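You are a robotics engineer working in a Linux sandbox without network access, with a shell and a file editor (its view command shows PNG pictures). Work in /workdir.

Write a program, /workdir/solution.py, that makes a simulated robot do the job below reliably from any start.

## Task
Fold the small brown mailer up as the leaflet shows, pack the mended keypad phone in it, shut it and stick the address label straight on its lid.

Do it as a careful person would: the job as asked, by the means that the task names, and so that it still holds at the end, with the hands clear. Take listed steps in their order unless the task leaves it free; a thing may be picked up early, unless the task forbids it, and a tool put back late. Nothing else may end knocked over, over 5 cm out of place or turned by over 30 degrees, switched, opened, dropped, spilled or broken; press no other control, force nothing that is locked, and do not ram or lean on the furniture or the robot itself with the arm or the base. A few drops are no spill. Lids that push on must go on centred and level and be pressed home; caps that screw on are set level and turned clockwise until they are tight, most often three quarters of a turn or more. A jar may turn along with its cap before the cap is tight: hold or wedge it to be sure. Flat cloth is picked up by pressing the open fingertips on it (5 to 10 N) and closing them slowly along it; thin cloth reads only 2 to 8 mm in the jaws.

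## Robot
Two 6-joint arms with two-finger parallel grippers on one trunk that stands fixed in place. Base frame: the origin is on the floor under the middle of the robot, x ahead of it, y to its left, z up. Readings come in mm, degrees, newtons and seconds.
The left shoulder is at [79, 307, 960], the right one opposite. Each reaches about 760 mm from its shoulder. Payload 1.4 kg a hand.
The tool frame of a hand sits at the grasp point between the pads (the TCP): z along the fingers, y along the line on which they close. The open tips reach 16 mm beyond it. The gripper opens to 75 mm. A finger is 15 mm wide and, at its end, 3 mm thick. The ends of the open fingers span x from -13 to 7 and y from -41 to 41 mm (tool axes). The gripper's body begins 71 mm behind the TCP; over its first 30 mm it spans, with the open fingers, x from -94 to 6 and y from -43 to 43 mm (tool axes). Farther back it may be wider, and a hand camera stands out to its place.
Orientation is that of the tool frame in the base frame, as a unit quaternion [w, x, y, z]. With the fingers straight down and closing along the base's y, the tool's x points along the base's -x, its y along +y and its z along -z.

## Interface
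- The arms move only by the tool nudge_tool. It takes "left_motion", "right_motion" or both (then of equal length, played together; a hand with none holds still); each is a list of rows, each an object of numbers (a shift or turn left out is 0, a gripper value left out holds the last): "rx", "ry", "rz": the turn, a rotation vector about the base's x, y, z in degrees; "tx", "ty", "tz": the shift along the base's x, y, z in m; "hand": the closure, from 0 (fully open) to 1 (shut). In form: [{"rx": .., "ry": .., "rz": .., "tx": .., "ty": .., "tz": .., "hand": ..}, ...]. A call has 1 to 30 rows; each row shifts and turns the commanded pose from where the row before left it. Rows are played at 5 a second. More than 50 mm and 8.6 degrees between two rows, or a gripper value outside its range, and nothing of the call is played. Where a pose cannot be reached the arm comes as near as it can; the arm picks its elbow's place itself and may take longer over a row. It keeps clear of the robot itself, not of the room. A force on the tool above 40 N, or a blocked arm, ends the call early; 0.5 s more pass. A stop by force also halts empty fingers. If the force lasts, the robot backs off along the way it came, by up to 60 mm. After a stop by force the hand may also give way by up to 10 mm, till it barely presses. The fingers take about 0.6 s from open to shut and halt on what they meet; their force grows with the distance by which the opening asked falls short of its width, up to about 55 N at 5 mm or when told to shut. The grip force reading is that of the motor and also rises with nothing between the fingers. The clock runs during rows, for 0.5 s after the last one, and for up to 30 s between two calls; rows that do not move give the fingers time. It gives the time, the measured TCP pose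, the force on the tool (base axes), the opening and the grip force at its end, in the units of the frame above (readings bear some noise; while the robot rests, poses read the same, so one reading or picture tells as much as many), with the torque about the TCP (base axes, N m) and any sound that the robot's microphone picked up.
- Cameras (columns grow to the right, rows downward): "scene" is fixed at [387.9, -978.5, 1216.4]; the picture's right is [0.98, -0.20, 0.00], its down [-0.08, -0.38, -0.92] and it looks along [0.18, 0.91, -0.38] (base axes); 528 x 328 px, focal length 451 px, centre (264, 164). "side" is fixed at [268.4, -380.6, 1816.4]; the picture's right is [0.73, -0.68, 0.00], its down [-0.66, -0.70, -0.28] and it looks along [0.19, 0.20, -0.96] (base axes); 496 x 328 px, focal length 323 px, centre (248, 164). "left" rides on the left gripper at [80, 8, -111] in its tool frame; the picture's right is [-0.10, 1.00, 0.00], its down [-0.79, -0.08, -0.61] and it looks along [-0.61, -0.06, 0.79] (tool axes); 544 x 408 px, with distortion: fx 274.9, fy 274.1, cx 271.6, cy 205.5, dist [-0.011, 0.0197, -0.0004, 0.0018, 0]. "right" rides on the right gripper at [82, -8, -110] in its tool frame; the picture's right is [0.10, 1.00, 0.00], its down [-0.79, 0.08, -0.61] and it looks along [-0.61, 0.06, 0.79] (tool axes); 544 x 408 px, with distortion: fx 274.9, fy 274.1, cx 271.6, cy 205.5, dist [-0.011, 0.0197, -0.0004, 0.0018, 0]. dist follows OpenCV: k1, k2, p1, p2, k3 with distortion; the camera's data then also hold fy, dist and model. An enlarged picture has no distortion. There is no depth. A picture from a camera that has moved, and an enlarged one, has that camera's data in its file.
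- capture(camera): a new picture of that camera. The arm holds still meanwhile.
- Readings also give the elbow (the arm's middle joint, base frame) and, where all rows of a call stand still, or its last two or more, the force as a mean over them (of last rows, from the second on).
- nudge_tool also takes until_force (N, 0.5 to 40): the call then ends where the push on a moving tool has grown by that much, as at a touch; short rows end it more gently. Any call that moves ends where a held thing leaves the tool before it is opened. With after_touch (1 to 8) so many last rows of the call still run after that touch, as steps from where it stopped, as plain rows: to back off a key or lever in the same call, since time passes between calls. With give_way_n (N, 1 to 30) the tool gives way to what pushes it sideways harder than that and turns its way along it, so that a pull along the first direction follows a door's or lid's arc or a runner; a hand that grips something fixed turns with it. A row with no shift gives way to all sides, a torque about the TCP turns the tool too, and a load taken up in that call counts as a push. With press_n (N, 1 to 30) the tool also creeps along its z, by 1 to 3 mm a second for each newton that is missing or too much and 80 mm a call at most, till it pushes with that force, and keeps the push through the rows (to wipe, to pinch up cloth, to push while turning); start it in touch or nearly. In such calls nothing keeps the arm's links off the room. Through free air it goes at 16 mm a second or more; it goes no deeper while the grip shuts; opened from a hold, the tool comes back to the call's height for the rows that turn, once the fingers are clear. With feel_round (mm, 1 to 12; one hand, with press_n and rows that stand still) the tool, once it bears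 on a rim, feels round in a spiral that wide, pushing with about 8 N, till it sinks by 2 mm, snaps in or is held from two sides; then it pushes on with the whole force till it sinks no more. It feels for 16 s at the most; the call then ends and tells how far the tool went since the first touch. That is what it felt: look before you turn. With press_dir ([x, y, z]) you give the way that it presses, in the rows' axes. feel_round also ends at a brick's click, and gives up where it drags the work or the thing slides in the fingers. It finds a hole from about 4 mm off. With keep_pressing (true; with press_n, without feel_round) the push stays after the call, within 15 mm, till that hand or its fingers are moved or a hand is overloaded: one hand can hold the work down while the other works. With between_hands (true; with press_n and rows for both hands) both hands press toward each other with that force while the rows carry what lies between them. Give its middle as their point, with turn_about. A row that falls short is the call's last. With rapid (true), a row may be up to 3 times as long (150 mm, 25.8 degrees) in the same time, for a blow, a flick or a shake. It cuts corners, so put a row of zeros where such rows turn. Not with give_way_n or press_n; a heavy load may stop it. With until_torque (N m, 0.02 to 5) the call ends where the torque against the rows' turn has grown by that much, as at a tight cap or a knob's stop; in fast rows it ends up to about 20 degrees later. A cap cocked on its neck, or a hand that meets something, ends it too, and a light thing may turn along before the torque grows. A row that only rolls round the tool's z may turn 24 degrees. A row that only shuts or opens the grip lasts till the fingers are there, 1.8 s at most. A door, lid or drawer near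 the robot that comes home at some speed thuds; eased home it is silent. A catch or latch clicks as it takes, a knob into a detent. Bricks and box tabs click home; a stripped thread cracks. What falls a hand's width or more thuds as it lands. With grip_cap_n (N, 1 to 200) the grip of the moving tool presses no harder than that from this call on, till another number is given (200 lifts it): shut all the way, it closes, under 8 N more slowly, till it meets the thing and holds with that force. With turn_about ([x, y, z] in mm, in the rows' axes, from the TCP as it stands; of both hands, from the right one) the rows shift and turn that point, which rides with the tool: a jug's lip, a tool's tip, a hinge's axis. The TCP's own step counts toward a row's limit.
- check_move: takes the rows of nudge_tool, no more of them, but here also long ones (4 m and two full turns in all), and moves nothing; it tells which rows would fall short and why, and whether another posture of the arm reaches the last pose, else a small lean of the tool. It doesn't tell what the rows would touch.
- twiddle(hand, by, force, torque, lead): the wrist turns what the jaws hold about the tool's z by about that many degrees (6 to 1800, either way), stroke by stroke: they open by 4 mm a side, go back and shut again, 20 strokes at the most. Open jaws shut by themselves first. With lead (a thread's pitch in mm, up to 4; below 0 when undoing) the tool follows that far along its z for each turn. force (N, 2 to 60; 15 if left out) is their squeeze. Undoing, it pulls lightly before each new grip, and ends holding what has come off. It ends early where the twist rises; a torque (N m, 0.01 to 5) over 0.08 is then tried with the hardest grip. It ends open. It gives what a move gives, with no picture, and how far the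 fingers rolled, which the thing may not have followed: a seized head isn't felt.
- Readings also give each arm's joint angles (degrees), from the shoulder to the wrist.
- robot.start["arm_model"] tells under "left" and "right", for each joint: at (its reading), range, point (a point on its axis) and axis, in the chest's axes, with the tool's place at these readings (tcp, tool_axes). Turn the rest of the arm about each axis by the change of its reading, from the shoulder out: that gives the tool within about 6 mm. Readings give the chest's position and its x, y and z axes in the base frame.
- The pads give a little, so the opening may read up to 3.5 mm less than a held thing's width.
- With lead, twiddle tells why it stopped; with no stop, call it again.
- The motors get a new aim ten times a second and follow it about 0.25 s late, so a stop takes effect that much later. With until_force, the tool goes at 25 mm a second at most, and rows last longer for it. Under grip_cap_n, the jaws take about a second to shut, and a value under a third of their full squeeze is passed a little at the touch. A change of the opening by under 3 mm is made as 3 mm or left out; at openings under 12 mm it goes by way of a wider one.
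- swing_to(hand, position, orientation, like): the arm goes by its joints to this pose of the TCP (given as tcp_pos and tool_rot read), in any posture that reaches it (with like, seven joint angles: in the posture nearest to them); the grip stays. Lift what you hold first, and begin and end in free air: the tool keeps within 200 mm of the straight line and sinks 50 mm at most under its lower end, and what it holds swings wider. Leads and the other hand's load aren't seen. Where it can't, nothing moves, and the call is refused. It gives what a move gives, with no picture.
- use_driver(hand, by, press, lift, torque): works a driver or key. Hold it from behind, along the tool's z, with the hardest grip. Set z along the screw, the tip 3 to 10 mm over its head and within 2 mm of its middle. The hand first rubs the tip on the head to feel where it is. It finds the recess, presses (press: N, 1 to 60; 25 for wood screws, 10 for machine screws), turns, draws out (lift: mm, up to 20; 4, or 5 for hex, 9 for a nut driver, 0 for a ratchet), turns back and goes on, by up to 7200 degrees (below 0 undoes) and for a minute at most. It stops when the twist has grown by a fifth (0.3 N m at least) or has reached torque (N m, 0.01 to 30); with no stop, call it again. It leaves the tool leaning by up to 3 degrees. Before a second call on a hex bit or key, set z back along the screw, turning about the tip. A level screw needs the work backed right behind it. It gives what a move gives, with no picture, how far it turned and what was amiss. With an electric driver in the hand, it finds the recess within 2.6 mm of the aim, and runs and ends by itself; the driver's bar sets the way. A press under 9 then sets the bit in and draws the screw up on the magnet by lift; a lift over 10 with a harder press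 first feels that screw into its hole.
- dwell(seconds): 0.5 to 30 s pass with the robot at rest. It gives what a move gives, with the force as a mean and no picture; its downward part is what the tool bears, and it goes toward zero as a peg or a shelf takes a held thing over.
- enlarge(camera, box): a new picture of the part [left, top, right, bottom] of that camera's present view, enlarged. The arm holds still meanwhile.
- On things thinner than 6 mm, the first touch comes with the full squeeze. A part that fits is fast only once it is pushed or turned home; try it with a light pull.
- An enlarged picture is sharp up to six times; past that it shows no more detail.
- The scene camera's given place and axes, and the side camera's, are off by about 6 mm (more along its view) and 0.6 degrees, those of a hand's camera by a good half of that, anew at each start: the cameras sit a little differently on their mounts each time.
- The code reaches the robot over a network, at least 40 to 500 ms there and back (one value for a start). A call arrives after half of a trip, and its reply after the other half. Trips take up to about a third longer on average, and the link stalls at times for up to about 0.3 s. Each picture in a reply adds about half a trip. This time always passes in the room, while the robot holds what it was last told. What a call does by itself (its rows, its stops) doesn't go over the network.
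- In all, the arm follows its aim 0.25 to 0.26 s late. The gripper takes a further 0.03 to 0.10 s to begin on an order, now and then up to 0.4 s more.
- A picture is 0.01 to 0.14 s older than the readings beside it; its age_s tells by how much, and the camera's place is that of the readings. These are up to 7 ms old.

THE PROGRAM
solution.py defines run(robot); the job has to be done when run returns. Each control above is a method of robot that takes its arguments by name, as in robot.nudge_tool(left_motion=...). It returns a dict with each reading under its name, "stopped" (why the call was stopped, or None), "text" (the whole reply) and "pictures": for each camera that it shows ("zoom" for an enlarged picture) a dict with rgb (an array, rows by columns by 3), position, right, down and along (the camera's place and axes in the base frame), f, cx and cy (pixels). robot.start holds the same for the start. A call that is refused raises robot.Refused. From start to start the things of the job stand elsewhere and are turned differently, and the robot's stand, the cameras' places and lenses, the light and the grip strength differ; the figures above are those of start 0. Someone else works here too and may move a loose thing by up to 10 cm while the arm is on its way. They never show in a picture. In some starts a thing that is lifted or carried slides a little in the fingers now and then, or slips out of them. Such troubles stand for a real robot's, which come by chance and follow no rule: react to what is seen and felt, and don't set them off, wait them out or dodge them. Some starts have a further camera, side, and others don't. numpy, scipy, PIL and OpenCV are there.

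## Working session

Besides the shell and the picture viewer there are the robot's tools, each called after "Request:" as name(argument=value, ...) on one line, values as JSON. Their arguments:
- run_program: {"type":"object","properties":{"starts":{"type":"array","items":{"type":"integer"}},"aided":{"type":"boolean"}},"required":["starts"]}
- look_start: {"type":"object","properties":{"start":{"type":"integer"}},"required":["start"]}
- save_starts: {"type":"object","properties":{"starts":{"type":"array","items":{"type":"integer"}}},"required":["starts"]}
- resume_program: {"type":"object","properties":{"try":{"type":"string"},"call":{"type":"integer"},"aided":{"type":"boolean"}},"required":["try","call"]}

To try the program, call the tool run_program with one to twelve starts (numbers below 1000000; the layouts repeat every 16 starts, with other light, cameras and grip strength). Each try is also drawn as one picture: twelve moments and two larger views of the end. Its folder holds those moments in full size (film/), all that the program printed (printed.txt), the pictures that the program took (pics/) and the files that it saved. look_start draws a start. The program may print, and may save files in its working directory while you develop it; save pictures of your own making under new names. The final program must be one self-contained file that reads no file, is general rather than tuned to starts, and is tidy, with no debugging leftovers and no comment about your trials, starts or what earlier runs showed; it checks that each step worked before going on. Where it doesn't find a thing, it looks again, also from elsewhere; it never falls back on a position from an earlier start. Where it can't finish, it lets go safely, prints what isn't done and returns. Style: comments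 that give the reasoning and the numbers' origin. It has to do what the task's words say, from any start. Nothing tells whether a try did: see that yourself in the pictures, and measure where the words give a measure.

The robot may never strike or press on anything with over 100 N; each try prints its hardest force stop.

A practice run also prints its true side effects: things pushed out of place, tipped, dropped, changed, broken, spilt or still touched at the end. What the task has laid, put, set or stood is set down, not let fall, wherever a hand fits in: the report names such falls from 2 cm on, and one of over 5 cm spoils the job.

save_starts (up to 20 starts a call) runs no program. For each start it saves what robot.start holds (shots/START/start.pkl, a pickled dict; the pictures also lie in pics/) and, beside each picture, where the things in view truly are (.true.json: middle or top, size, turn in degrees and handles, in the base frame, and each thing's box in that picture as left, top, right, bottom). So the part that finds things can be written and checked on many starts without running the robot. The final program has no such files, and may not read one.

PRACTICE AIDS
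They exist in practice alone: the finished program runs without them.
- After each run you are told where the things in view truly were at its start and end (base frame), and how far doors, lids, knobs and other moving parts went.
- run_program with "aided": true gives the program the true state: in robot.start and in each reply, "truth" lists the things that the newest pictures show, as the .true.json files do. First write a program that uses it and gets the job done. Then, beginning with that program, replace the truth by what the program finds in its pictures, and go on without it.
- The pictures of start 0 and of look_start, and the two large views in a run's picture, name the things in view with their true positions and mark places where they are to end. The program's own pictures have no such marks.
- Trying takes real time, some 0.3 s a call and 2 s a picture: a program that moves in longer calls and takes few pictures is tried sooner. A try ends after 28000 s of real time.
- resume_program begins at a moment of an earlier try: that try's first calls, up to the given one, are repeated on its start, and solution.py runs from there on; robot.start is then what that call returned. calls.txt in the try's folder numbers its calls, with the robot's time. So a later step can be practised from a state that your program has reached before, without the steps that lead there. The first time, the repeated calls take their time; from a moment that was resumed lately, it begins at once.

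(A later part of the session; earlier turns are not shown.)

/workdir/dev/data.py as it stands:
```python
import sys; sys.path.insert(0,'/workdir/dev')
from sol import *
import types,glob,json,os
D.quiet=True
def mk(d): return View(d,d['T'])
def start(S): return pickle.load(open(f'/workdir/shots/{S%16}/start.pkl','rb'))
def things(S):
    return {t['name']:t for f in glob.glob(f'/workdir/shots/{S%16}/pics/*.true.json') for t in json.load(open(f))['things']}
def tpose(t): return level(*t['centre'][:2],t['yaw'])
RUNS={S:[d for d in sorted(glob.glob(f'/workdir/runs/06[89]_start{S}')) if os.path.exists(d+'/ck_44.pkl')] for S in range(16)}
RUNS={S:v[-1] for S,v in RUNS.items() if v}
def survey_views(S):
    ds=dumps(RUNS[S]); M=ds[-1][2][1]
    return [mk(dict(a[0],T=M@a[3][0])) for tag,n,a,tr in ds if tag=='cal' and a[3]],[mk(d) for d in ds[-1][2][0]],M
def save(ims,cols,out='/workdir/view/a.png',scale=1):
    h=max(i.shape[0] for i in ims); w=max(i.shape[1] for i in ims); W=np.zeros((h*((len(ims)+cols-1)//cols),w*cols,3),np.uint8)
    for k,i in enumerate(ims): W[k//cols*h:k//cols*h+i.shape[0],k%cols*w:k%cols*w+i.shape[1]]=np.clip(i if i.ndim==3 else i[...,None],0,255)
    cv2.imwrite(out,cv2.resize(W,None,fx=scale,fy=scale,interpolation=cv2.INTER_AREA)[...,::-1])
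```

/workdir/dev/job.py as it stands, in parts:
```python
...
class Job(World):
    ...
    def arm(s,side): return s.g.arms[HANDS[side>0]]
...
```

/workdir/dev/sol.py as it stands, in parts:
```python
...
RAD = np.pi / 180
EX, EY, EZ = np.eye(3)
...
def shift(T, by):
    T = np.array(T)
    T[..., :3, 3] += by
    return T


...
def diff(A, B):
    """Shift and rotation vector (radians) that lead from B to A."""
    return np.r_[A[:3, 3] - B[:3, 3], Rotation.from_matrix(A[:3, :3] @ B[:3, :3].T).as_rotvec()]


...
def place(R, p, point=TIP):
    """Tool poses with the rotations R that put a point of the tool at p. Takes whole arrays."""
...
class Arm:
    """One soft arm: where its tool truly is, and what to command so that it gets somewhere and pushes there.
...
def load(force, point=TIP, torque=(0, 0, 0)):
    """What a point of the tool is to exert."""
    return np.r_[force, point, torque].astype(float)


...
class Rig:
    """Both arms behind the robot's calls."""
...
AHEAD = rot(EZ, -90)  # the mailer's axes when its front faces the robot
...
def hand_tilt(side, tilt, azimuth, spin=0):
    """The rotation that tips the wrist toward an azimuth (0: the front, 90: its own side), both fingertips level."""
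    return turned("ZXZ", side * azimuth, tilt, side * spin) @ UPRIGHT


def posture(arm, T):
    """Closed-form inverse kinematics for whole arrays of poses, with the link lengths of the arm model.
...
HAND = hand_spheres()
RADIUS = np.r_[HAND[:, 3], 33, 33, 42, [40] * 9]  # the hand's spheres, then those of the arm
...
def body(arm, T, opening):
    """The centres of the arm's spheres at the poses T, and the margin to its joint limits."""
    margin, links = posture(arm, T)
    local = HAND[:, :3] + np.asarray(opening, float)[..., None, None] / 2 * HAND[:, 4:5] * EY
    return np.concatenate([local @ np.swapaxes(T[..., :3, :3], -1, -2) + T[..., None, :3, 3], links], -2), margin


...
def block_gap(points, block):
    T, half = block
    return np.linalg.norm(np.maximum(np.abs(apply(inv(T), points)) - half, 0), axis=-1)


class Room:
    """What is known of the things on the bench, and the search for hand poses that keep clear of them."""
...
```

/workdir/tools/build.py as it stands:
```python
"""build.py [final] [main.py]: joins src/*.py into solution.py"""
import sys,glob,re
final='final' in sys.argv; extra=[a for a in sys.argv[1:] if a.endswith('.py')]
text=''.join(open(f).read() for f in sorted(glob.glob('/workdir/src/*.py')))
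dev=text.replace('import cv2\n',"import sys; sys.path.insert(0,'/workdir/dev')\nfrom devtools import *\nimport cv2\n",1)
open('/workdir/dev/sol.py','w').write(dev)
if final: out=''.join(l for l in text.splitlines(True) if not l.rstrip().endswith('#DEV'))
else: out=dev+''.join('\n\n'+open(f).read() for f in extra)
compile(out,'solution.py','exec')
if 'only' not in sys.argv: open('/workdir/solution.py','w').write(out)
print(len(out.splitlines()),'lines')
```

```bash
cd /workdir; python3 tools/log.py 072 11 444 444 v | grep -v "plan view" | awk '!s[$0]++' | cut -c1-300; python3 tools/log.py 072 5 383 383 v | grep -v "plan view" | awk '!s[$0]++' | cut -c1-300; for a in "11 290 315" "4 231 252" "5 257 257"; do python3 tools/log.py 072 $a v | grep -v "plan view" | awk '!s[$0]++' | cut -c1-200; done; grep "note#23[0-9]\|note#24[0-9]" runs/072_start4/log.txt | cut -c1-200 | head -4
```

```text
@444 roll_side -1:
  plan __init__ left [5 0 16] tuck 10 Lwing 10 lid 11
  plan __init__ right [39 4 -79] Rwing 8 Rfear 8 Rin 10
  press lag [-2.5 1.3 6.3] -0.3863287180305335
  ~ held 392 20 -90. Rbear=89 Rfear=85 back=85 front=88 !left the tool;
  guide 1.0:F0,0 e-1,3 w0 | 1.5:F-0,1 e1,3 w0 | 2.0:F-0,1 e2,1 w0 | 3.0:F0,1 e1,-3 w1 | 3.5:F1,0 e-1,-6 w0 | 4.0:F1,-0 e-2,-9 w-1 | 5.0:F2,-2 e-1,-6 w1 | 5.5:F2,-3 e-2,-8 w0 | 6.0:F3,-4 e-1,-2 w0
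  ~ guided 392 20 -90. Lbear=90 Lfear=90 Lin=117 Lout=90 Ltop=15 Rbear=92 Rfear=88 back=85 front=89
  ~ upright 404 21 -97. Lbear=90 Lfear=90 Lin=135 Lout=90 Ltop=22 Lwing=41 Rbear=92 back=85 front=90
  squeezed 9.7 [-90.6 26.1 18.6]
  ~ squeezed 403 21 -96. Lbear=90 Lfear=90 Lin=123 Lout=91 Ltop=56 Rbear=92 back=86 front=90
  roll 4 4.5 600 10.4
  roll 8 8.4 600 12.7
  roll 12 11.6 600 14.6
  roll 16 15.7 663 17.1
  roll 20 19.7 708 19.8
  roll 22 22.1 752 21.5
  roll 24 23.8 740 22.6
  ~ rolled 403 21 -96. Lbear=90 Lfear=90 Lin=108 Lout=91 Ltop=72 Rbear=92 back=86 front=90
  route left tuck -3 look 
  => (403 16 -98.) Lin=77 Lout=52 Ltop=35 Lwing=31 Rfear=77 back=89 front=84 lid=-9
@383 roll_side -1:
  plan __init__ left [5 1 19] lid 10 Lwing 10 tuck 11
  plan __init__ right [44 4 -78] Rwing 8 Rin 8 Rfear 8
  press lag [-2.6 1.5 7.7] -1.2142017885809864
  ~ held 408 -20 -80. Rfear=87 front=87 !left the tool;
  guide 1.0:F0,0 e-3,0 w0 | 1.5:F-0,0 e1,1 w-0 | 2.0:F-0,1 e-0,-0 w-0 | 3.0:F-0,1 e3,-3 w1 | 3.5:F1,-0 e-2,-7 w-0 | 4.0:F1,-1 e-4,-8 w-1 | 5.0:F1,-2 e-1,-7 w-1 | 5.5:F2,-3 e-1,-4 w-2 | 6.0:F3,-3 e-2,-4 w-0
  ~ guided 409 -22 -80. Lbear=90 Lfear=90 Lin=106 Lout=90 Ltop=18 Rbear=92 Rfear=90 front=89
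  ~ upright 409 -23 -80. Lbear=90 Lfear=90 Lin=126 Lout=90 Ltop=36 Rbear=92 Rfear=90 front=88
  squeezed 8.2 [-88 5 22.3]
  ~ squeezed 409 -23 -80. Lbear=90 Lfear=90 Lin=123 Lout=91 Ltop=56 Rbear=92 Rfear=90 front=88
  roll 4 2.9 600 9.5
  roll 8 7.2 767 11.4
  roll 12 10.3 893 13.0
  roll 16 14.8 1146 15.3
  roll 20 19.1 1326 17.6
  roll 22 21.2 1455 18.9
  roll 24 22.8 1576 19.9
  ~ rolled 409 -23 -80. Lbear=90 Lfear=90 Lin=115 Lout=91 Ltop=65 Rbear=92 Rfear=90 front=89 !limit at 45 N;
  FAILED stopped in row 2 (left hand): the force on the tool passed its limit at 45 N (the readings are from after the stop); the commanded pose is now the measured one
  route right other arm -32 look 
  => (399 -18 -75.) Lin=72 Lout=52 Ltop=37 Rbear=80 front=84
@290 raise_front:
  plan __init__ right [44 16 36 34 15 -4] Rwing 11 front 11 Rfear 14
  plan plan_hold left [1 19 32 1 0] front 4 lid 6 other arm 6
  plan plan_hold left [1 19 32 1 0] front 4 lid 6 other arm 6 !meet the other arm;
  follow 46.3>37.5(1.2N e9 p11) 61.3>64(3.4N e-1 p10) 76.3>72.9(3.9N e4 p12) 91.3>78.2(5.4N e13 p13) 91.3>76.4(7.0N e13 p13) 91.3>78.2(8.0N e13 p13) 91.3>78.2(8.0N e13 p13) 91.3>78.2(8.0N e13 p13) 91.
  ~ followed 417 5 -86. front=76
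  => (398 17 -89.) back=80 front=45
@315 raise_front:
  plan __init__ right [52 18 40 54 3 9] trunk 5 Rwing 5 front 7
  plan plan_hold left [-4 22 28 0 0] lid 8 front 9 other arm 11
  follow 60.1>49.2(1.2N e9 p7) 60.1>52.4(2.7N e7 p7) 75.1>97(4.7N e-15 p3) 90.1>103(3.8N e-9 p5) 105>111(2.8N e-4 p6) 120>119(2.5N e1 p6) 135>131(3.5N e3 p5) 141>134(4.7N e5 p5) 141>137(6.2N e4 p5) 14
  ~ followed 398 22 -88. Lfear=-14 Rfear=-14 front=141
  => (398 17 -89.) front=84
@231 raise_front:
  plan __init__ right [33 26 29 42 18 -16] trunk 10 Rwing 11 front 15
  plan plan_hold left [-3 19 32 0 0] front 5 lid 7 other arm 9
  plan plan_hold left [-3 19 32 0 0] front 5 lid 7 other arm 9 !meet the other arm;
  follow 45.2>25.9(1.2N e18 p6) 45.2>25.9(2.6N e17 p6) 45.2>24.1(4.1N e18 p6) 45.2>24.1(5.6N e19 p6) 45.2>22.3(7.1N e20 p7) 45.2>22.3(8.0N e21 p7)
  ~ followed 412 8 -84. 
  => (426 9 -82.) front=17
@252 raise_front:
  plan __init__ right [45 23 10 39 17 -4] front 10 Rfear 13 trunk 13
  plan plan_hold left [-1 19 32 0 0] front 5 lid 7 other arm 10
  plan plan_hold left [-1 19 32 0 0] front 5 lid 7 other arm 10 !meet the other arm;
  follow 32.4>21.8(1.2N e11 p15) 32.4>23.8(3.0N e10 p15) 47.4>58.8(5.5N e-7 p8) 62.4>64.6(4.7N e-2 p11) 77.4>72.4(5.1N e6 p12) 92.4>76.3(6.9N e14 p12) 92.4>76.3(8.0N e15 p13) 92.4>76.3(8.0N e14 p13) 9
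  ~ followed 421 11 -82. front=63
  swing refused it found no way there; nothing moved !left forearm leant; !blocked; 
  => (435 14 -82.) back=82 front=31
  END #280 t471 wall400 cpu19
@257 raise_front:
  plan __init__ right [46 29 7 38 13 -12] front 10 trunk 10 Rwing 11
  plan plan_hold left [-2 25 34 0 0] front 8 other arm 10 lid 10
  follow 46.9>38(1.2N e10 p10) 61.9>71.5(3.6N e-6 p6) 76.9>85.6(3.0N e-6 p5) 91.9>96.1(2.4N e-3 p6) 107>108(2.4N e-0 p6) 122>121(3.1N e2 p4) 137>135(4.2N e1 p2) 141>135(4.8N e4 p2) 141>137(6.1N e3 p4)
  ~ followed 413 -21 -79. Lfear=-11 Rfear=-11 front=140
  => (417 -13 -78.) front=84
  note#237 right hand out of reach, approached as far as the arm can: row 1 (row 1: the arm would meet the other arm; short by 5.0 mm and 2.0 degrees)
  note#238 right hand out of reach, approached as far as the arm can: row 1 (row 1: the arm would meet the other arm; short by 14.0 mm and 3.0 degrees)
  note#239 right hand out of reach, approached as far as the arm can: row 1 (row 1: the arm would meet the other arm; short by 15.0 mm and 3.0 degrees)
  note#240 right hand out of reach, approached as far as the arm can: row 1 (row 1: the arm would meet the other arm; short by 15.0 mm and 3.0 degrees)
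```

```bash
cd /workdir; cat > /tmp/probe.py <<'EOF'
def run(robot):
    rig=Rig(robot); rng=np.random.default_rng(1); out=[]
    def rows(arm,path):
        P=[arm.command]+list(path); return [dict(zip(("tx","ty","tz","rx","ry","rz"),(diff(b,a)*([.001]*3+[1/RAD]*3)).tolist())) for a,b in zip(P,P[1:])]
    def some(side,y=0):
        while True:
            T=place(AHEAD@hand_tilt(side,*rng.uniform((0,-15,-60),(55,110,90))),rng.uniform((340,y-30,750),(470,y+30,820)))
            if posture(rig.arms[side],T)[0]>8: return T
    L,R=rig.arms[-1],rig.arms[1]
    for k in range(420):
        if k<300:
            A,B=some(-1,20),some(1,20); a=[A]*30; b=[shift(B,-EY*d) for d in np.linspace(260,0,30)]
            if min(posture(R,np.array(b))[0])<4: continue
            args=dict(left_motion=rows(L,a),right_motion=rows(R,b))
        else:
            B=some(1,rng.uniform(-200,100)); a=None; b=[shift(B,-EX*d) for d in np.linspace(0,200,30)]; args=dict(right_motion=rows(R,b))
        try: t=robot.check_move(**args)['text']
        except robot.Refused as e: t='REFUSED '+str(e)
        out.append((a,b,t))
    pickle.dump(out,open('probe.pkl','wb'))
EOF
python3 tools/build.py /tmp/probe.py; grep -l "click" runs/0[3-6]*/log.txt 2>/dev/null | tail -5; grep -n "def roll" -A42 dev/job.py | cut -c1-260 | head -64
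```

```text
2059 lines
runs/048_start10/log.txt
runs/056_start10/log.txt
310:        def roll(lam):
311-            w=9*np.cos(lam*RAD)+(d+9*np.sin(lam*RAD))*np.tan(lam*RAD); return at(rot(axis,lam)@T0[:3,:3],pivot,[0,-side*w/2,16-d])
312-        tq=0; lam=0
313-        for want in (4,8,12,16,20,22):
314-            tq=max(tq,600); r=play([roll((lam+want)/2),roll(want)],[0,0,-16,*TIP,*(axis*tq)],grip_cap_n=35); lam=want
315-            got=diff(a.pose(),T0)[3:]@axis/RAD; log(want,got,int(tq),a.width,pd(diff(a.pose(),a.goal)),s.g.last[a.name+'_grip_force']); s.look('roll %d'%want,C,20)
316-            if 'click' in r.get('text',''): break
317-            tq=np.clip(tq+(want-got)*150,0,2400)
318-        s.g.play({a.name:[roll(lam*f) for f in (.6,.3,0)]},grip={a.name:[30,40,50]},free=False,rest=2); s.look('opened',C,20); s.ck('opened')
319-    def slide(s,a,goal):
320-        side=-a.side; G=at(rot([1,0,0],10)@FRONT,[side*90,-4,26]); T=s.M@G
321-        if np.linalg.norm(a.tip()-app(T,TIP))>25: s.travel(a,shift(T,Z*50),50,grip_cap_n=20,rest=0)
322-        s.run(a,[T],step=10); s.g.play({a.name:[T]*6},grip={a.name:0},free=False,grip_cap_n=20); log('  gripped',a.width)
323-        n=int(max(np.linalg.norm((goal@G)[:3,3]-T[:3,3])/15,np.linalg.norm(diff(goal,s.M)[3:])/RAD/4,2))
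324-        s.g.play({a.name:[m@G for m in interp(s.M,goal,n)]},force={a.name:-Z},free=False); s.M=goal
325-        s.g.play({a.name:[a.goal]*3},grip={a.name:50},free=False); s.run(a,[shift(a.goal,Z*55)],step=14); s.look('slid')
326-    def plan_ears(s,a,other):
327-        side=-a.side; S='R' if side>0 else 'L'; A0=dict(s.A); pt=np.array([-26.,0,-8.4])
328-        def key(f,up=0):
329-            A={**A0,**{n:A0[n]+(92-A0[n])*f for n in ('front','back')}}; F=frames(A)
330-            p,q=[app(F[S+n],[side*127,sy*(54+37.4),-1.5]) for n,sy in (('fear',-1),('bear',1))]
331-            return (p+q)/2+Z*up,q[1]-p[1]-4,A
332-        K=[key(0,45),key(0,10)]+[key(f) for f in (0,.33,.66,1)]; w=np.array([k[1] for k in K]); P=np.array([k[0] for k in K])
333-        make=lambda x:poses(hand_rot(side,x)[:,None],np.broadcast_to(P,(len(x),)+P.shape),pt)
334-        T,x=s.best(a,make,[42,0,-90],[10,5,15],w,[k[2] for k in K],(S+'fear',S+'bear'),other,'ears')
335-        return inv(s.M)@T,w,pt
336-    def press_ears(s,a,plan,N=14):
337-        T,w,pt=plan; T=s.M@T; side=-a.side
338-        s.travel(a,T[0],w[0],grip_cap_n=20); s.run(a,T[1:2],step=10,free=True); s.report(a,T[1],pt); s.look('over',(side*95,0,30),30)
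339-        s.g.play({a.name:list(T[2:])+[T[-1]]*2},grip={a.name:list(w[2:])},force={a.name:[[0,0,-N*f,*pt] for f in (0,.15,.3,.5,.8,1)]},free=False); s.report(a,T[-1],pt); s.look('ears pressed',(side*95,0,30),30)
340-    def plan_wing(s,side,to,other=None):
341-        a=s.arm(side); S='R' if side>0 else 'L'; n=S+'wing'; b=s.A.get(n,0)
342-        def key(u,x,back=0):
343-            F=frames({**s.A,n:u})[n]; z=np.array([-side*np.sin(x[0]*RAD),-np.cos(x[0]*RAD),0]); return F@at(tool(z,x=[side,0,0]),np.array([side*x[2],x[1],-1.5])-z*back)
344-        us=np.linspace(b,to,6); rest=.58*to if to>b else 0; K=[(b,50),(b,20)]+[(u,0) for u in us]+[(rest,25),(rest,50)]; w=[30,30]+[3]*6+[30,30]
345-        T,x=s.best(a,lambda x:np.array([[key(u,v,k) for u,k in K] for v in x]),[42,172,106],[8,4,2],np.array(w),[{**s.A,n:u} for u,k in K],(n,),other,n)
346-        return (lambda u,k=0:key(u,x,k)),b,rest,cloud(a,T,np.array(w))
347-    def wing(s,side,to,plan):
348-        a=s.arm(side); key,b,rest,_=plan; n='RL'[side<0]+'wing'; C=(side*90,50,100)
349-        s.travel(a,s.M@key(b,50),30,grip_cap_n=20,rest=0); s.run(a,[s.M@key(b)],step=12,free=True); s.g.play({a.name:[a.goal]*5},grip={a.name:0},free=False); log('  clamp',a.width); s.look('clamped',C,40)
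350-        s.run(a,[s.M@key(u) for u in np.linspace(b,to,int(abs(to-b)/7)+2)[1:]],turn=8); s.g.call('dwell',seconds=3); s.look('twisted',C,40)
351-        s.run(a,[s.M@key(u) for u in np.linspace(to,rest,int(abs(to-rest)/7)+2)[1:]],turn=8,rest=0); s.g.play({a.name:[a.goal]*2},grip={a.name:30},free=False,rest=0); s.run(a,[s.M@key(rest,50)],step=14)
352-        s.look('rest',guess={n:rest})
```

Request:
run_program(starts=[0], aided=true)

```text
start 0: the program ran to its end; ended at 19 s after 380 calls; force stops 0; side effects: none; picture: runs/073_start0/film.png
truly, at the start (base frame, mm): small brown mailer middle [400.0, -111.0, 741.0], turned -90.0 degrees; mended keypad phone middle [604.0, 136.0, 748.0], turned -133.0 degrees; small brown mailer inside top [404.0, -111.0, 743.0], turned -90.0 degrees; address label middle [486.0, -431.0, 815.0], turned -94.0 degrees; small brown mailer right inner wall middle [400.0, -283.0, 741.0], turned to 0.0 degrees (shut 90.0, open 0.0); label feeder middle [524.0, -433.0, 777.0], turned -94.0 degrees; small brown mailer right front ear middle [323.0, -224.0, 741.0], turned to -0.0 degrees (shut 90.0, open 0.0); small brown mailer right wall top middle [400.0, -256.0, 741.0], turned to 0.0 degrees (shut 90.0, open 0.0); small brown mailer right outer wall middle [400.0, -228.0, 741.0], turned to 0.0 degrees (shut 90.0, open 0.0); small brown mailer left inner wall middle [400.0, 61.0, 741.0], turned to 0.0 degrees (shut 90.0, open 0.0)
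truly, at the end (base frame, mm): small brown mailer middle [400.0, -111.0, 741.0], turned -90.0 degrees; mended keypad phone middle [604.0, 136.0, 748.0], turned -133.0 degrees; small brown mailer inside top [404.0, -111.0, 743.0], turned -90.0 degrees; address label middle [486.0, -431.0, 815.0], turned -94.0 degrees; small brown mailer right inner wall middle [400.0, -283.0, 741.0], turned to 0.0 degrees (shut 90.0, open 0.0); label feeder middle [524.0, -433.0, 777.0], turned -94.0 degrees; small brown mailer right front ear middle [323.0, -224.0, 741.0], turned to -0.0 degrees (shut 90.0, open 0.0); small brown mailer right wall top middle [400.0, -256.0, 741.0], turned to 0.0 degrees (shut 90.0, open 0.0); small brown mailer right outer wall middle [400.0, -228.0, 741.0], turned to 0.0 degrees (shut 90.0, open 0.0); small brown mailer left inner wall middle [400.0, 61.0, 741.0], turned to 0.0 degrees (shut 90.0, open 0.0)
truly, parts that move: small brown mailer right inner wall turns from 90 (shut) to 0 (open) degrees: 0 at the start, 0 to 0 on the way, 0 at the end; small brown mailer right front ear turns from 90 (shut) to 0 (open) degrees: -0 at the start, -0 to -0 on the way, -0 at the end; small brown mailer right wall top turns from 90 (shut) to 0 (open) degrees: 0 at the start, 0 to 0 on the way, 0 at the end; small brown mailer right outer wall turns from 90 (shut) to 0 (open) degrees: 0 at the start, 0 to 0 on the way, 0 at the end; small brown mailer left inner wall turns from 90 (shut) to 0 (open) degrees: 0 at the start, 0 to 0 on the way, 0 at the end
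```

```bash
cd /workdir; python3 - <<'EOF'
import pickle
P=pickle.load(open('runs/073_start0/probe.pkl','rb'))
print(len(P)); print(P[0][2][:600]); print(P[-1][2][:500])
EOF
sed -n 262,309p dev/job.py | cut -c1-250; grep -h "\[" runs/056_start10/log.txt | cut -c1-170 | head -24
```

```text
380
every row is in reach
right hand would fall short: row 21, 22, 23, 24, 25, 26, 27, 28, 29, 30 (row 21: the arm would meet the robot's body; short by 6.0 mm and 0.0 degrees; no clear posture reaches the last pose from here)
        K=np.array([[0,b,lean,60,d0,0],[4,(b+46)/2,lean,55,d0,0],[6,46,lean,45,d0+2,0],[6,46,lean,24,24,0],[6,46,lean,3,24,0],[30,40,20,3,24,0],[55,32,3,3,24,0],[78,22,-10,3,24,0]],float)
        def key(u,x):
            k=[np.interp(u,np.arange(len(K)),c) for c in K.T]; A={S+'out':k[0],S+'top':0,S+'in':k[1]}; pt=np.array([0,-side*k[3]/2,16-k[4]]); p=s.spot(S+'in',side*194.3,Y,0,A)
            n=np.cross(p-s.spot(S+('in' if u<3 else 'out'),side*(148 if u<3 else 93),Y,-1.5,A),[0,side,0]); f=np.interp(u,[4,7],[0,1])
            return at(rot([0,1,0],side*k[2])@rot([1,0,0],x[0]*(1-f)+x[1]*f)@FRONT,p,pt),pt,k[3]*(k[3]>3),n/np.linalg.norm(n),A
        us=np.arange(len(K)); states=[{**s.A,**key(u,(0,0))[4]} for u in us]
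        T,x=s.best(a,lambda x:np.array([[key(u,v[[0,0]])[0] for u in us] for v in x]),[5],[20],K[:,3],states,(S+'in',S+'top',S+'out'),tag='lift')
        along=lambda u:key(u,x[[0,0]])[:4]; P=lambda u:s.M@along(u)[0]
        H=s.plan_hold(o,[20,-4,25,60],[25,10,25,60],[s.A],cloud(a,T,K[:,3]),30); out=s.M[:3,:3]@X
        s.hold(o,H,w=30)
        s.travel(a,shift(T[0],out*22+Z*35),60,grip_cap_n=200,rest=0); s.run(a,[shift(T[0],out*16)],step=10,free=True); s.run(a,[T[0]],step=5); s.report(a,T[0],along(0)[1])
        s.follow(a,along,0,2,1,.8,.5,most=5,tol=3); s.look('scooped',(side*150,0,20),30)
        s.run(a,[P(3)],w=24,force=s.M[:3,:3]@along(3)[3]*1.5,rest=0); s.run(a,[P(4)],w=0,step=3,rest=4,grip_cap_n=30); log('  clamp',a.width); s.look('clamped',(side*150,0,20),30)
        s.follow(a,along,4,7,.75,.3,3,most=9,tol=3); s.g.call('dwell',seconds=3); s.look('lifted',(side*120,0,40),40)
        s.run(a,[P(6),P(5.4)],step=8,rest=0); s.g.play({a.name:[a.goal]*2},grip={a.name:45},free=False,rest=0); s.run(a,[shift(a.goal,-a.goal[:3,2]*45)],step=14)
        s.look('rest',(side*120,0,40),40,guess={S+'out':42,S+'in':30})
    def side(s,side,Y=-4,watch=(),rails=False,held=False):
        a=s.arm(side); o=s.mate(a); S='R' if side>0 else 'L'; b=[s.A[S+n] for n in ('out','top','in')]; X=np.array([side,0,0.])
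        # out, top, in, r, stand-off, lean, outer finger's X
        K=np.array([[*b,18,14,42,44],[*b,18,2,42,44],[78,b[1]+8,b[2]+6,15,2,44,50],[95,max(b[1]+8,16),max(b[2]+6,42),14,1,44,52],[97,42,48,15,1,42,48],
                    [90,55,55,17,1,45,98],[88,66,70,17,0,46,96.5],[89,72,85,20,0,26,95.5],[90,70,104,24,0,0,94.5]],float)
        def state(k):
            A={S+'out':k[0],S+'top':k[1],S+'in':k[2]}; return A,s.spot(S+'in',side*(148+k[3]),Y,k[4],A)
        W=[k[6] if k[6]<80 else (k[6]-side*state(k)[1][0])/np.cos(k[5]*RAD) for k in K]; K=np.c_[K,W]
        def key(u,x=(0,0,0)):
            k=[np.interp(u,np.arange(len(K)),c) for c in K.T]; A,p=state(k); w=k[7]; pt=TIP+[0,side*w/2,0]; f=np.interp(u,[1,4],[1,0])
            return at(rot([0,1,0],side*k[5])@rot([1,0,0],x[0]*f+x[2]*(1-f))@rot(Z,side*x[1]*f)@FRONT,p,pt),pt,w,A
        us=np.arange(len(K)); states=[{**s.A,**key(u)[3]} for u in us]
        T,x=s.best(a,lambda x:np.array([[key(u,v)[0] for u in us] for v in x]),[5,0,10],[20,20,15],K[:,7],states,(S+'in',S+'top',S+'out',S+'fear',S+'bear'),tag='side')
        along=lambda u:key(u,x)[:3]; out=s.M[:3,:3]@X; C=(side*90,0,25)
        if not held: s.hold(o,s.plan_hold(o,[20,-4,25,60],[25,10,25,60],[s.A],cloud(a,T[:7],K[:7,7]),30),w=30)
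        s.travel(a,shift(T[0],out*15+Z*20),W[0],grip_cap_n=20,rest=0); s.run(a,T[:1],step=10,free=True); s.report(a,T[0],along(0)[1])
        F=s.guide(a,along,[0,1,1.5,2,3,3.5,4,5,5.5,6],-X*.5,most=8,watch=watch); s.A.update(key(6)[3]); s.ck('half'); s.unhold(o)
        if rails: s.look('unheld'); s.press_ears(o,s.plan_ears(o,cloud(a,[s.M@along(u)[0] for u in (6,7,8)],30)),24)
        else: s.park(o)
        s.look('before',C,20); K2=[along(u) for u in np.linspace(6,8,9)[1:]]
        s.g.play({a.name:[s.M@k[0] for k in K2]},grip={a.name:[max(k[2],14) for k in K2]},force={a.name:-Z*4},free=False); s.look('upright',C,20)
        s.latch(a,side,C)
        if rails: s.unhold(o); s.park(o)
    def latch(s,a,side,C,tilt=30,deep=20):
        R=s.M[:3,:3]; R0=rot([1,0,0],tilt)@FRONT; play=lambda Ts,F,**kw:s.g.play({a.name:Ts},force={a.name:F},free=False,**kw)
        p=s.tip(a.name); N=3
        for n in range(5):
            play([s.M@at(R0,[p[0],p[1],deep])]*(1+3*(n==0)),-Z*N,grip={a.name:0},grip_cap_n=7); z=s.tip(a.name)[2]; log('  down',N,z,a.width)
            if z<deep+4: break
            N+=min(3,.3*(z-deep))
        s.look('light',C,25); play([a.pose()]*4,-Z*8,grip_cap_n=50); log(a.width,s.tip(a.name)); s.look('firm',C,25); s.ck('firm')
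        T0=a.pose(); d=(46.5-s.tip(a.name)[2])/np.cos(tilt*RAD); axis=R@[0,-side,0]; pivot=app(T0,[0,-side*4.5,16-d])
   [light #549] ([433.0, 108.0, 741.0], -94.0, 0) Lin=101 Lout=89 Ltop=77 Rfear=90 Rin=125 Rout=90 Rtop=48 Rwing=-5 back=88 front=89 lid=-1 | seen 12
8.1 [90.8  2.7 15.7]
   [firm #552] ([434.0, 108.0, 743.0], -94.0, 1) Lin=101 Lout=89 Ltop=77 Rfear=89 Rin=122 Rout=90 Rtop=56 Rwing=-5 back=88 front=89 lid=-1 | seen 12
4 3.750102355573362 600 9.1 [-0.4  0.5 -0.3  0.4  1.6 -0.4] 32.2
   [roll 4 #555] ([433.0, 108.0, 741.0], -94.0, 0) Lin=101 Lout=89 Ltop=77 Rfear=90 Rin=120 Rout=90 Rtop=59 Rwing=-5 back=88 front=89 lid=-1 | seen 12
8 6.128375174172027 637 10.3 [ 1.2  2.8  0.7  2.   1.8 -0.3] 32.7
   [roll 8 #558] ([434.0, 110.0, 741.0], -93.0, 0) Lin=101 Lout=89 Ltop=77 Rfear=90 Rin=118 Rout=90 Rtop=60 Rwing=-5 back=88 front=89 lid=-1 | seen 12
12 10.349567035504771 918 12.8 [ 0.9  2.7  0.3  1.8  1.8 -0.8] 34.7
   [roll 12 #561] ([434.0, 110.0, 741.0], -93.0, 0) Lin=101 Lout=89 Ltop=77 Rfear=90 Rin=111 Rout=90 Rtop=68 Rwing=-5 back=88 front=90 lid=-1 | seen 12
16 14.19789525310457 1165 15.2 [ 0.7  2.6  0.7  1.9  1.9 -0.9] 32.2
   [roll 16 #564] ([434.0, 110.0, 741.0], -93.0, 0) Lin=101 Lout=89 Ltop=77 Rfear=89 Rin=104 Rout=90 Rtop=76 Rwing=-5 back=88 front=90 lid=-1 | seen 12
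20 17.611614606761357 1436 17.6 [ 0.9  3.1  1.2  2.5  2.  -0.8] 33.6
   [roll 20 #567] ([434.0, 110.0, 741.0], -93.0, 0) Lin=101 Lout=89 Ltop=77 Rfear=89 Rin=102 Rout=90 Rtop=78 Rwing=-5 back=88 front=90 lid=-1 | seen 12
22 19.11936099413238 1794 18.7 [ 1.3  4.   1.5  3.   2.  -0.7] 35.4
   [roll 22 #570] ([434.0, 110.0, 741.0], -93.0, 0) Lin=101 Lout=89 Ltop=77 Rfear=89 Rin=101 Rout=90 Rtop=79 Rwing=-5 back=88 front=90 lid=-1 | seen 12
   [opened #573] ([430.0, 105.0, 741.0], -93.0, 0) Lbear=89 Lin=101 Lout=89 Ltop=77 Rfear=89 Rin=101 Rout=89 Rtop=77 Rwing=-5 back=89 front=90 | seen 12
```

```bash
cd /workdir; cat > dev/probe_fit.py <<'EOF'
from data import *
import re
P=pickle.load(open('/workdir/runs/073_start0/probe.pkl','rb')); st=start(0); L,R=Arm(-1,st),Arm(1,st)
def part(i):
    n=len(HAND)
    if i>=n: return ['wristA','wristB','knuckle','fore','fore','fore','fore','elbow','upper','upper','upper','upper'][i-n]
    s=HAND[i]; return 'finger' if s[4] else 'rail' if s[3]==15 else 'motor' if s[3]==31 else 'stalk' if s[3]==7 else 'camera'
def first(t):
    m=re.search(r'row (\d+): the arm would meet (the other arm|the robot.s body)',t); return (int(m[1]),m[2]) if m else (None,None)
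pairs=[(a,b,*first(t)) for a,b,t in P if a is not None]; singles=[(b,*first(t)) for a,b,t in P if a is None]
if __name__=='__main__':
    res={}; free=[]
    for a,b,k,why in pairs:
        A=body(L,np.array(a[0]),75)[0]; B=body(R,np.array(b),np.full(30,75))[0]
        d=np.linalg.norm(B[:,:,None]-A[None,None],axis=-1)-RADIUS[:,None]-RADIUS
        if why=='the other arm' and k>1:
            i,j=np.unravel_index(d[k-1].argmin(),d[0].shape); res.setdefault(tuple(sorted((part(i),part(j)))),[]).append(d[k-1].min())
        elif k is None: free.append(d.min())
    for k,v in sorted(res.items(),key=lambda kv:-len(kv[1])): print(k,len(v),np.percentile(v,[0,25,50,75,100]).round())
    print('free',len(free),np.percentile(free,[0,25,50,100]).round() if free else '')
    res={}; blk=Room().blocks['trunk']
    for b,k,why in singles:
        if k and k>1:
            B=body(R,np.array(b[k-1]),75)[0]; d=block_gap(B,blk)-RADIUS; i=d.argmin(); res.setdefault((why,part(i)),[]).append((round(d.min()),*B[i].round().astype(int).tolist()))
    for k,v in res.items(): print(k,len(v),np.percentile([x[0] for x in v],[0,25,50,75,100]).round(),sorted(v)[-3:])
EOF
cd dev; python3 probe_fit.py
```

```text
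('finger', 'rail') 58 [-23. -18. -14. -10.  12.]
('wristB', 'wristB') 33 [-17.  -9.  -6.  -2.   6.]
('rail', 'rail') 27 [-25. -21. -18. -13.   3.]
('finger', 'finger') 17 [-18. -11.  -9.  -5.  -2.]
('finger', 'motor') 12 [-24. -23. -22. -19.  -7.]
('wristA', 'wristB') 10 [-20. -14.  -9.  -1.   2.]
('rail', 'wristB') 6 [-3. -2. -0.  1. 17.]
('motor', 'wristB') 6 [-8. -5. -2.  2.  8.]
('camera', 'rail') 4 [-28. -26. -23. -17.  -3.]
('camera', 'motor') 4 [-37. -29. -22. -18. -17.]
('camera', 'finger') 3 [-16. -15. -14. -13. -12.]
('knuckle', 'wristB') 3 [-2.  4.  9. 10. 11.]
('finger', 'stalk') 2 [-8. -8. -8. -8. -7.]
('finger', 'wristB') 1 [11. 11. 11. 11. 11.]
('camera', 'wristB') 1 [-12. -12. -12. -12. -12.]
('rail', 'wristA') 1 [-4. -4. -4. -4. -4.]
('motor', 'rail') 1 [-32. -32. -32. -32. -32.]
('camera', 'camera') 1 [-14. -14. -14. -14. -14.]
free 69 [-26. -18. -11.  55.]
("the robot's body", 'finger') 50 [-3.  0.  4.  7. 13.] [(12, 184, -86, 838), (12, 184, 6, 839), (13, 180, -86, 867)]
("the robot's body", 'camera') 30 [-19. -14. -12.  -5.   5.] [(1, 140, -62, 875), (2, 149, -60, 876), (5, 131, -40, 879)]
("the robot's body", 'rail') 3 [5. 6. 6. 6. 6.] [(5, 181, -36, 858), (6, 182, -15, 853), (6, 183, 141, 848)]
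("the robot's body", 'motor') 1 [-1. -1. -1. -1. -1.] [(-1, 184, -39, 872)]
```

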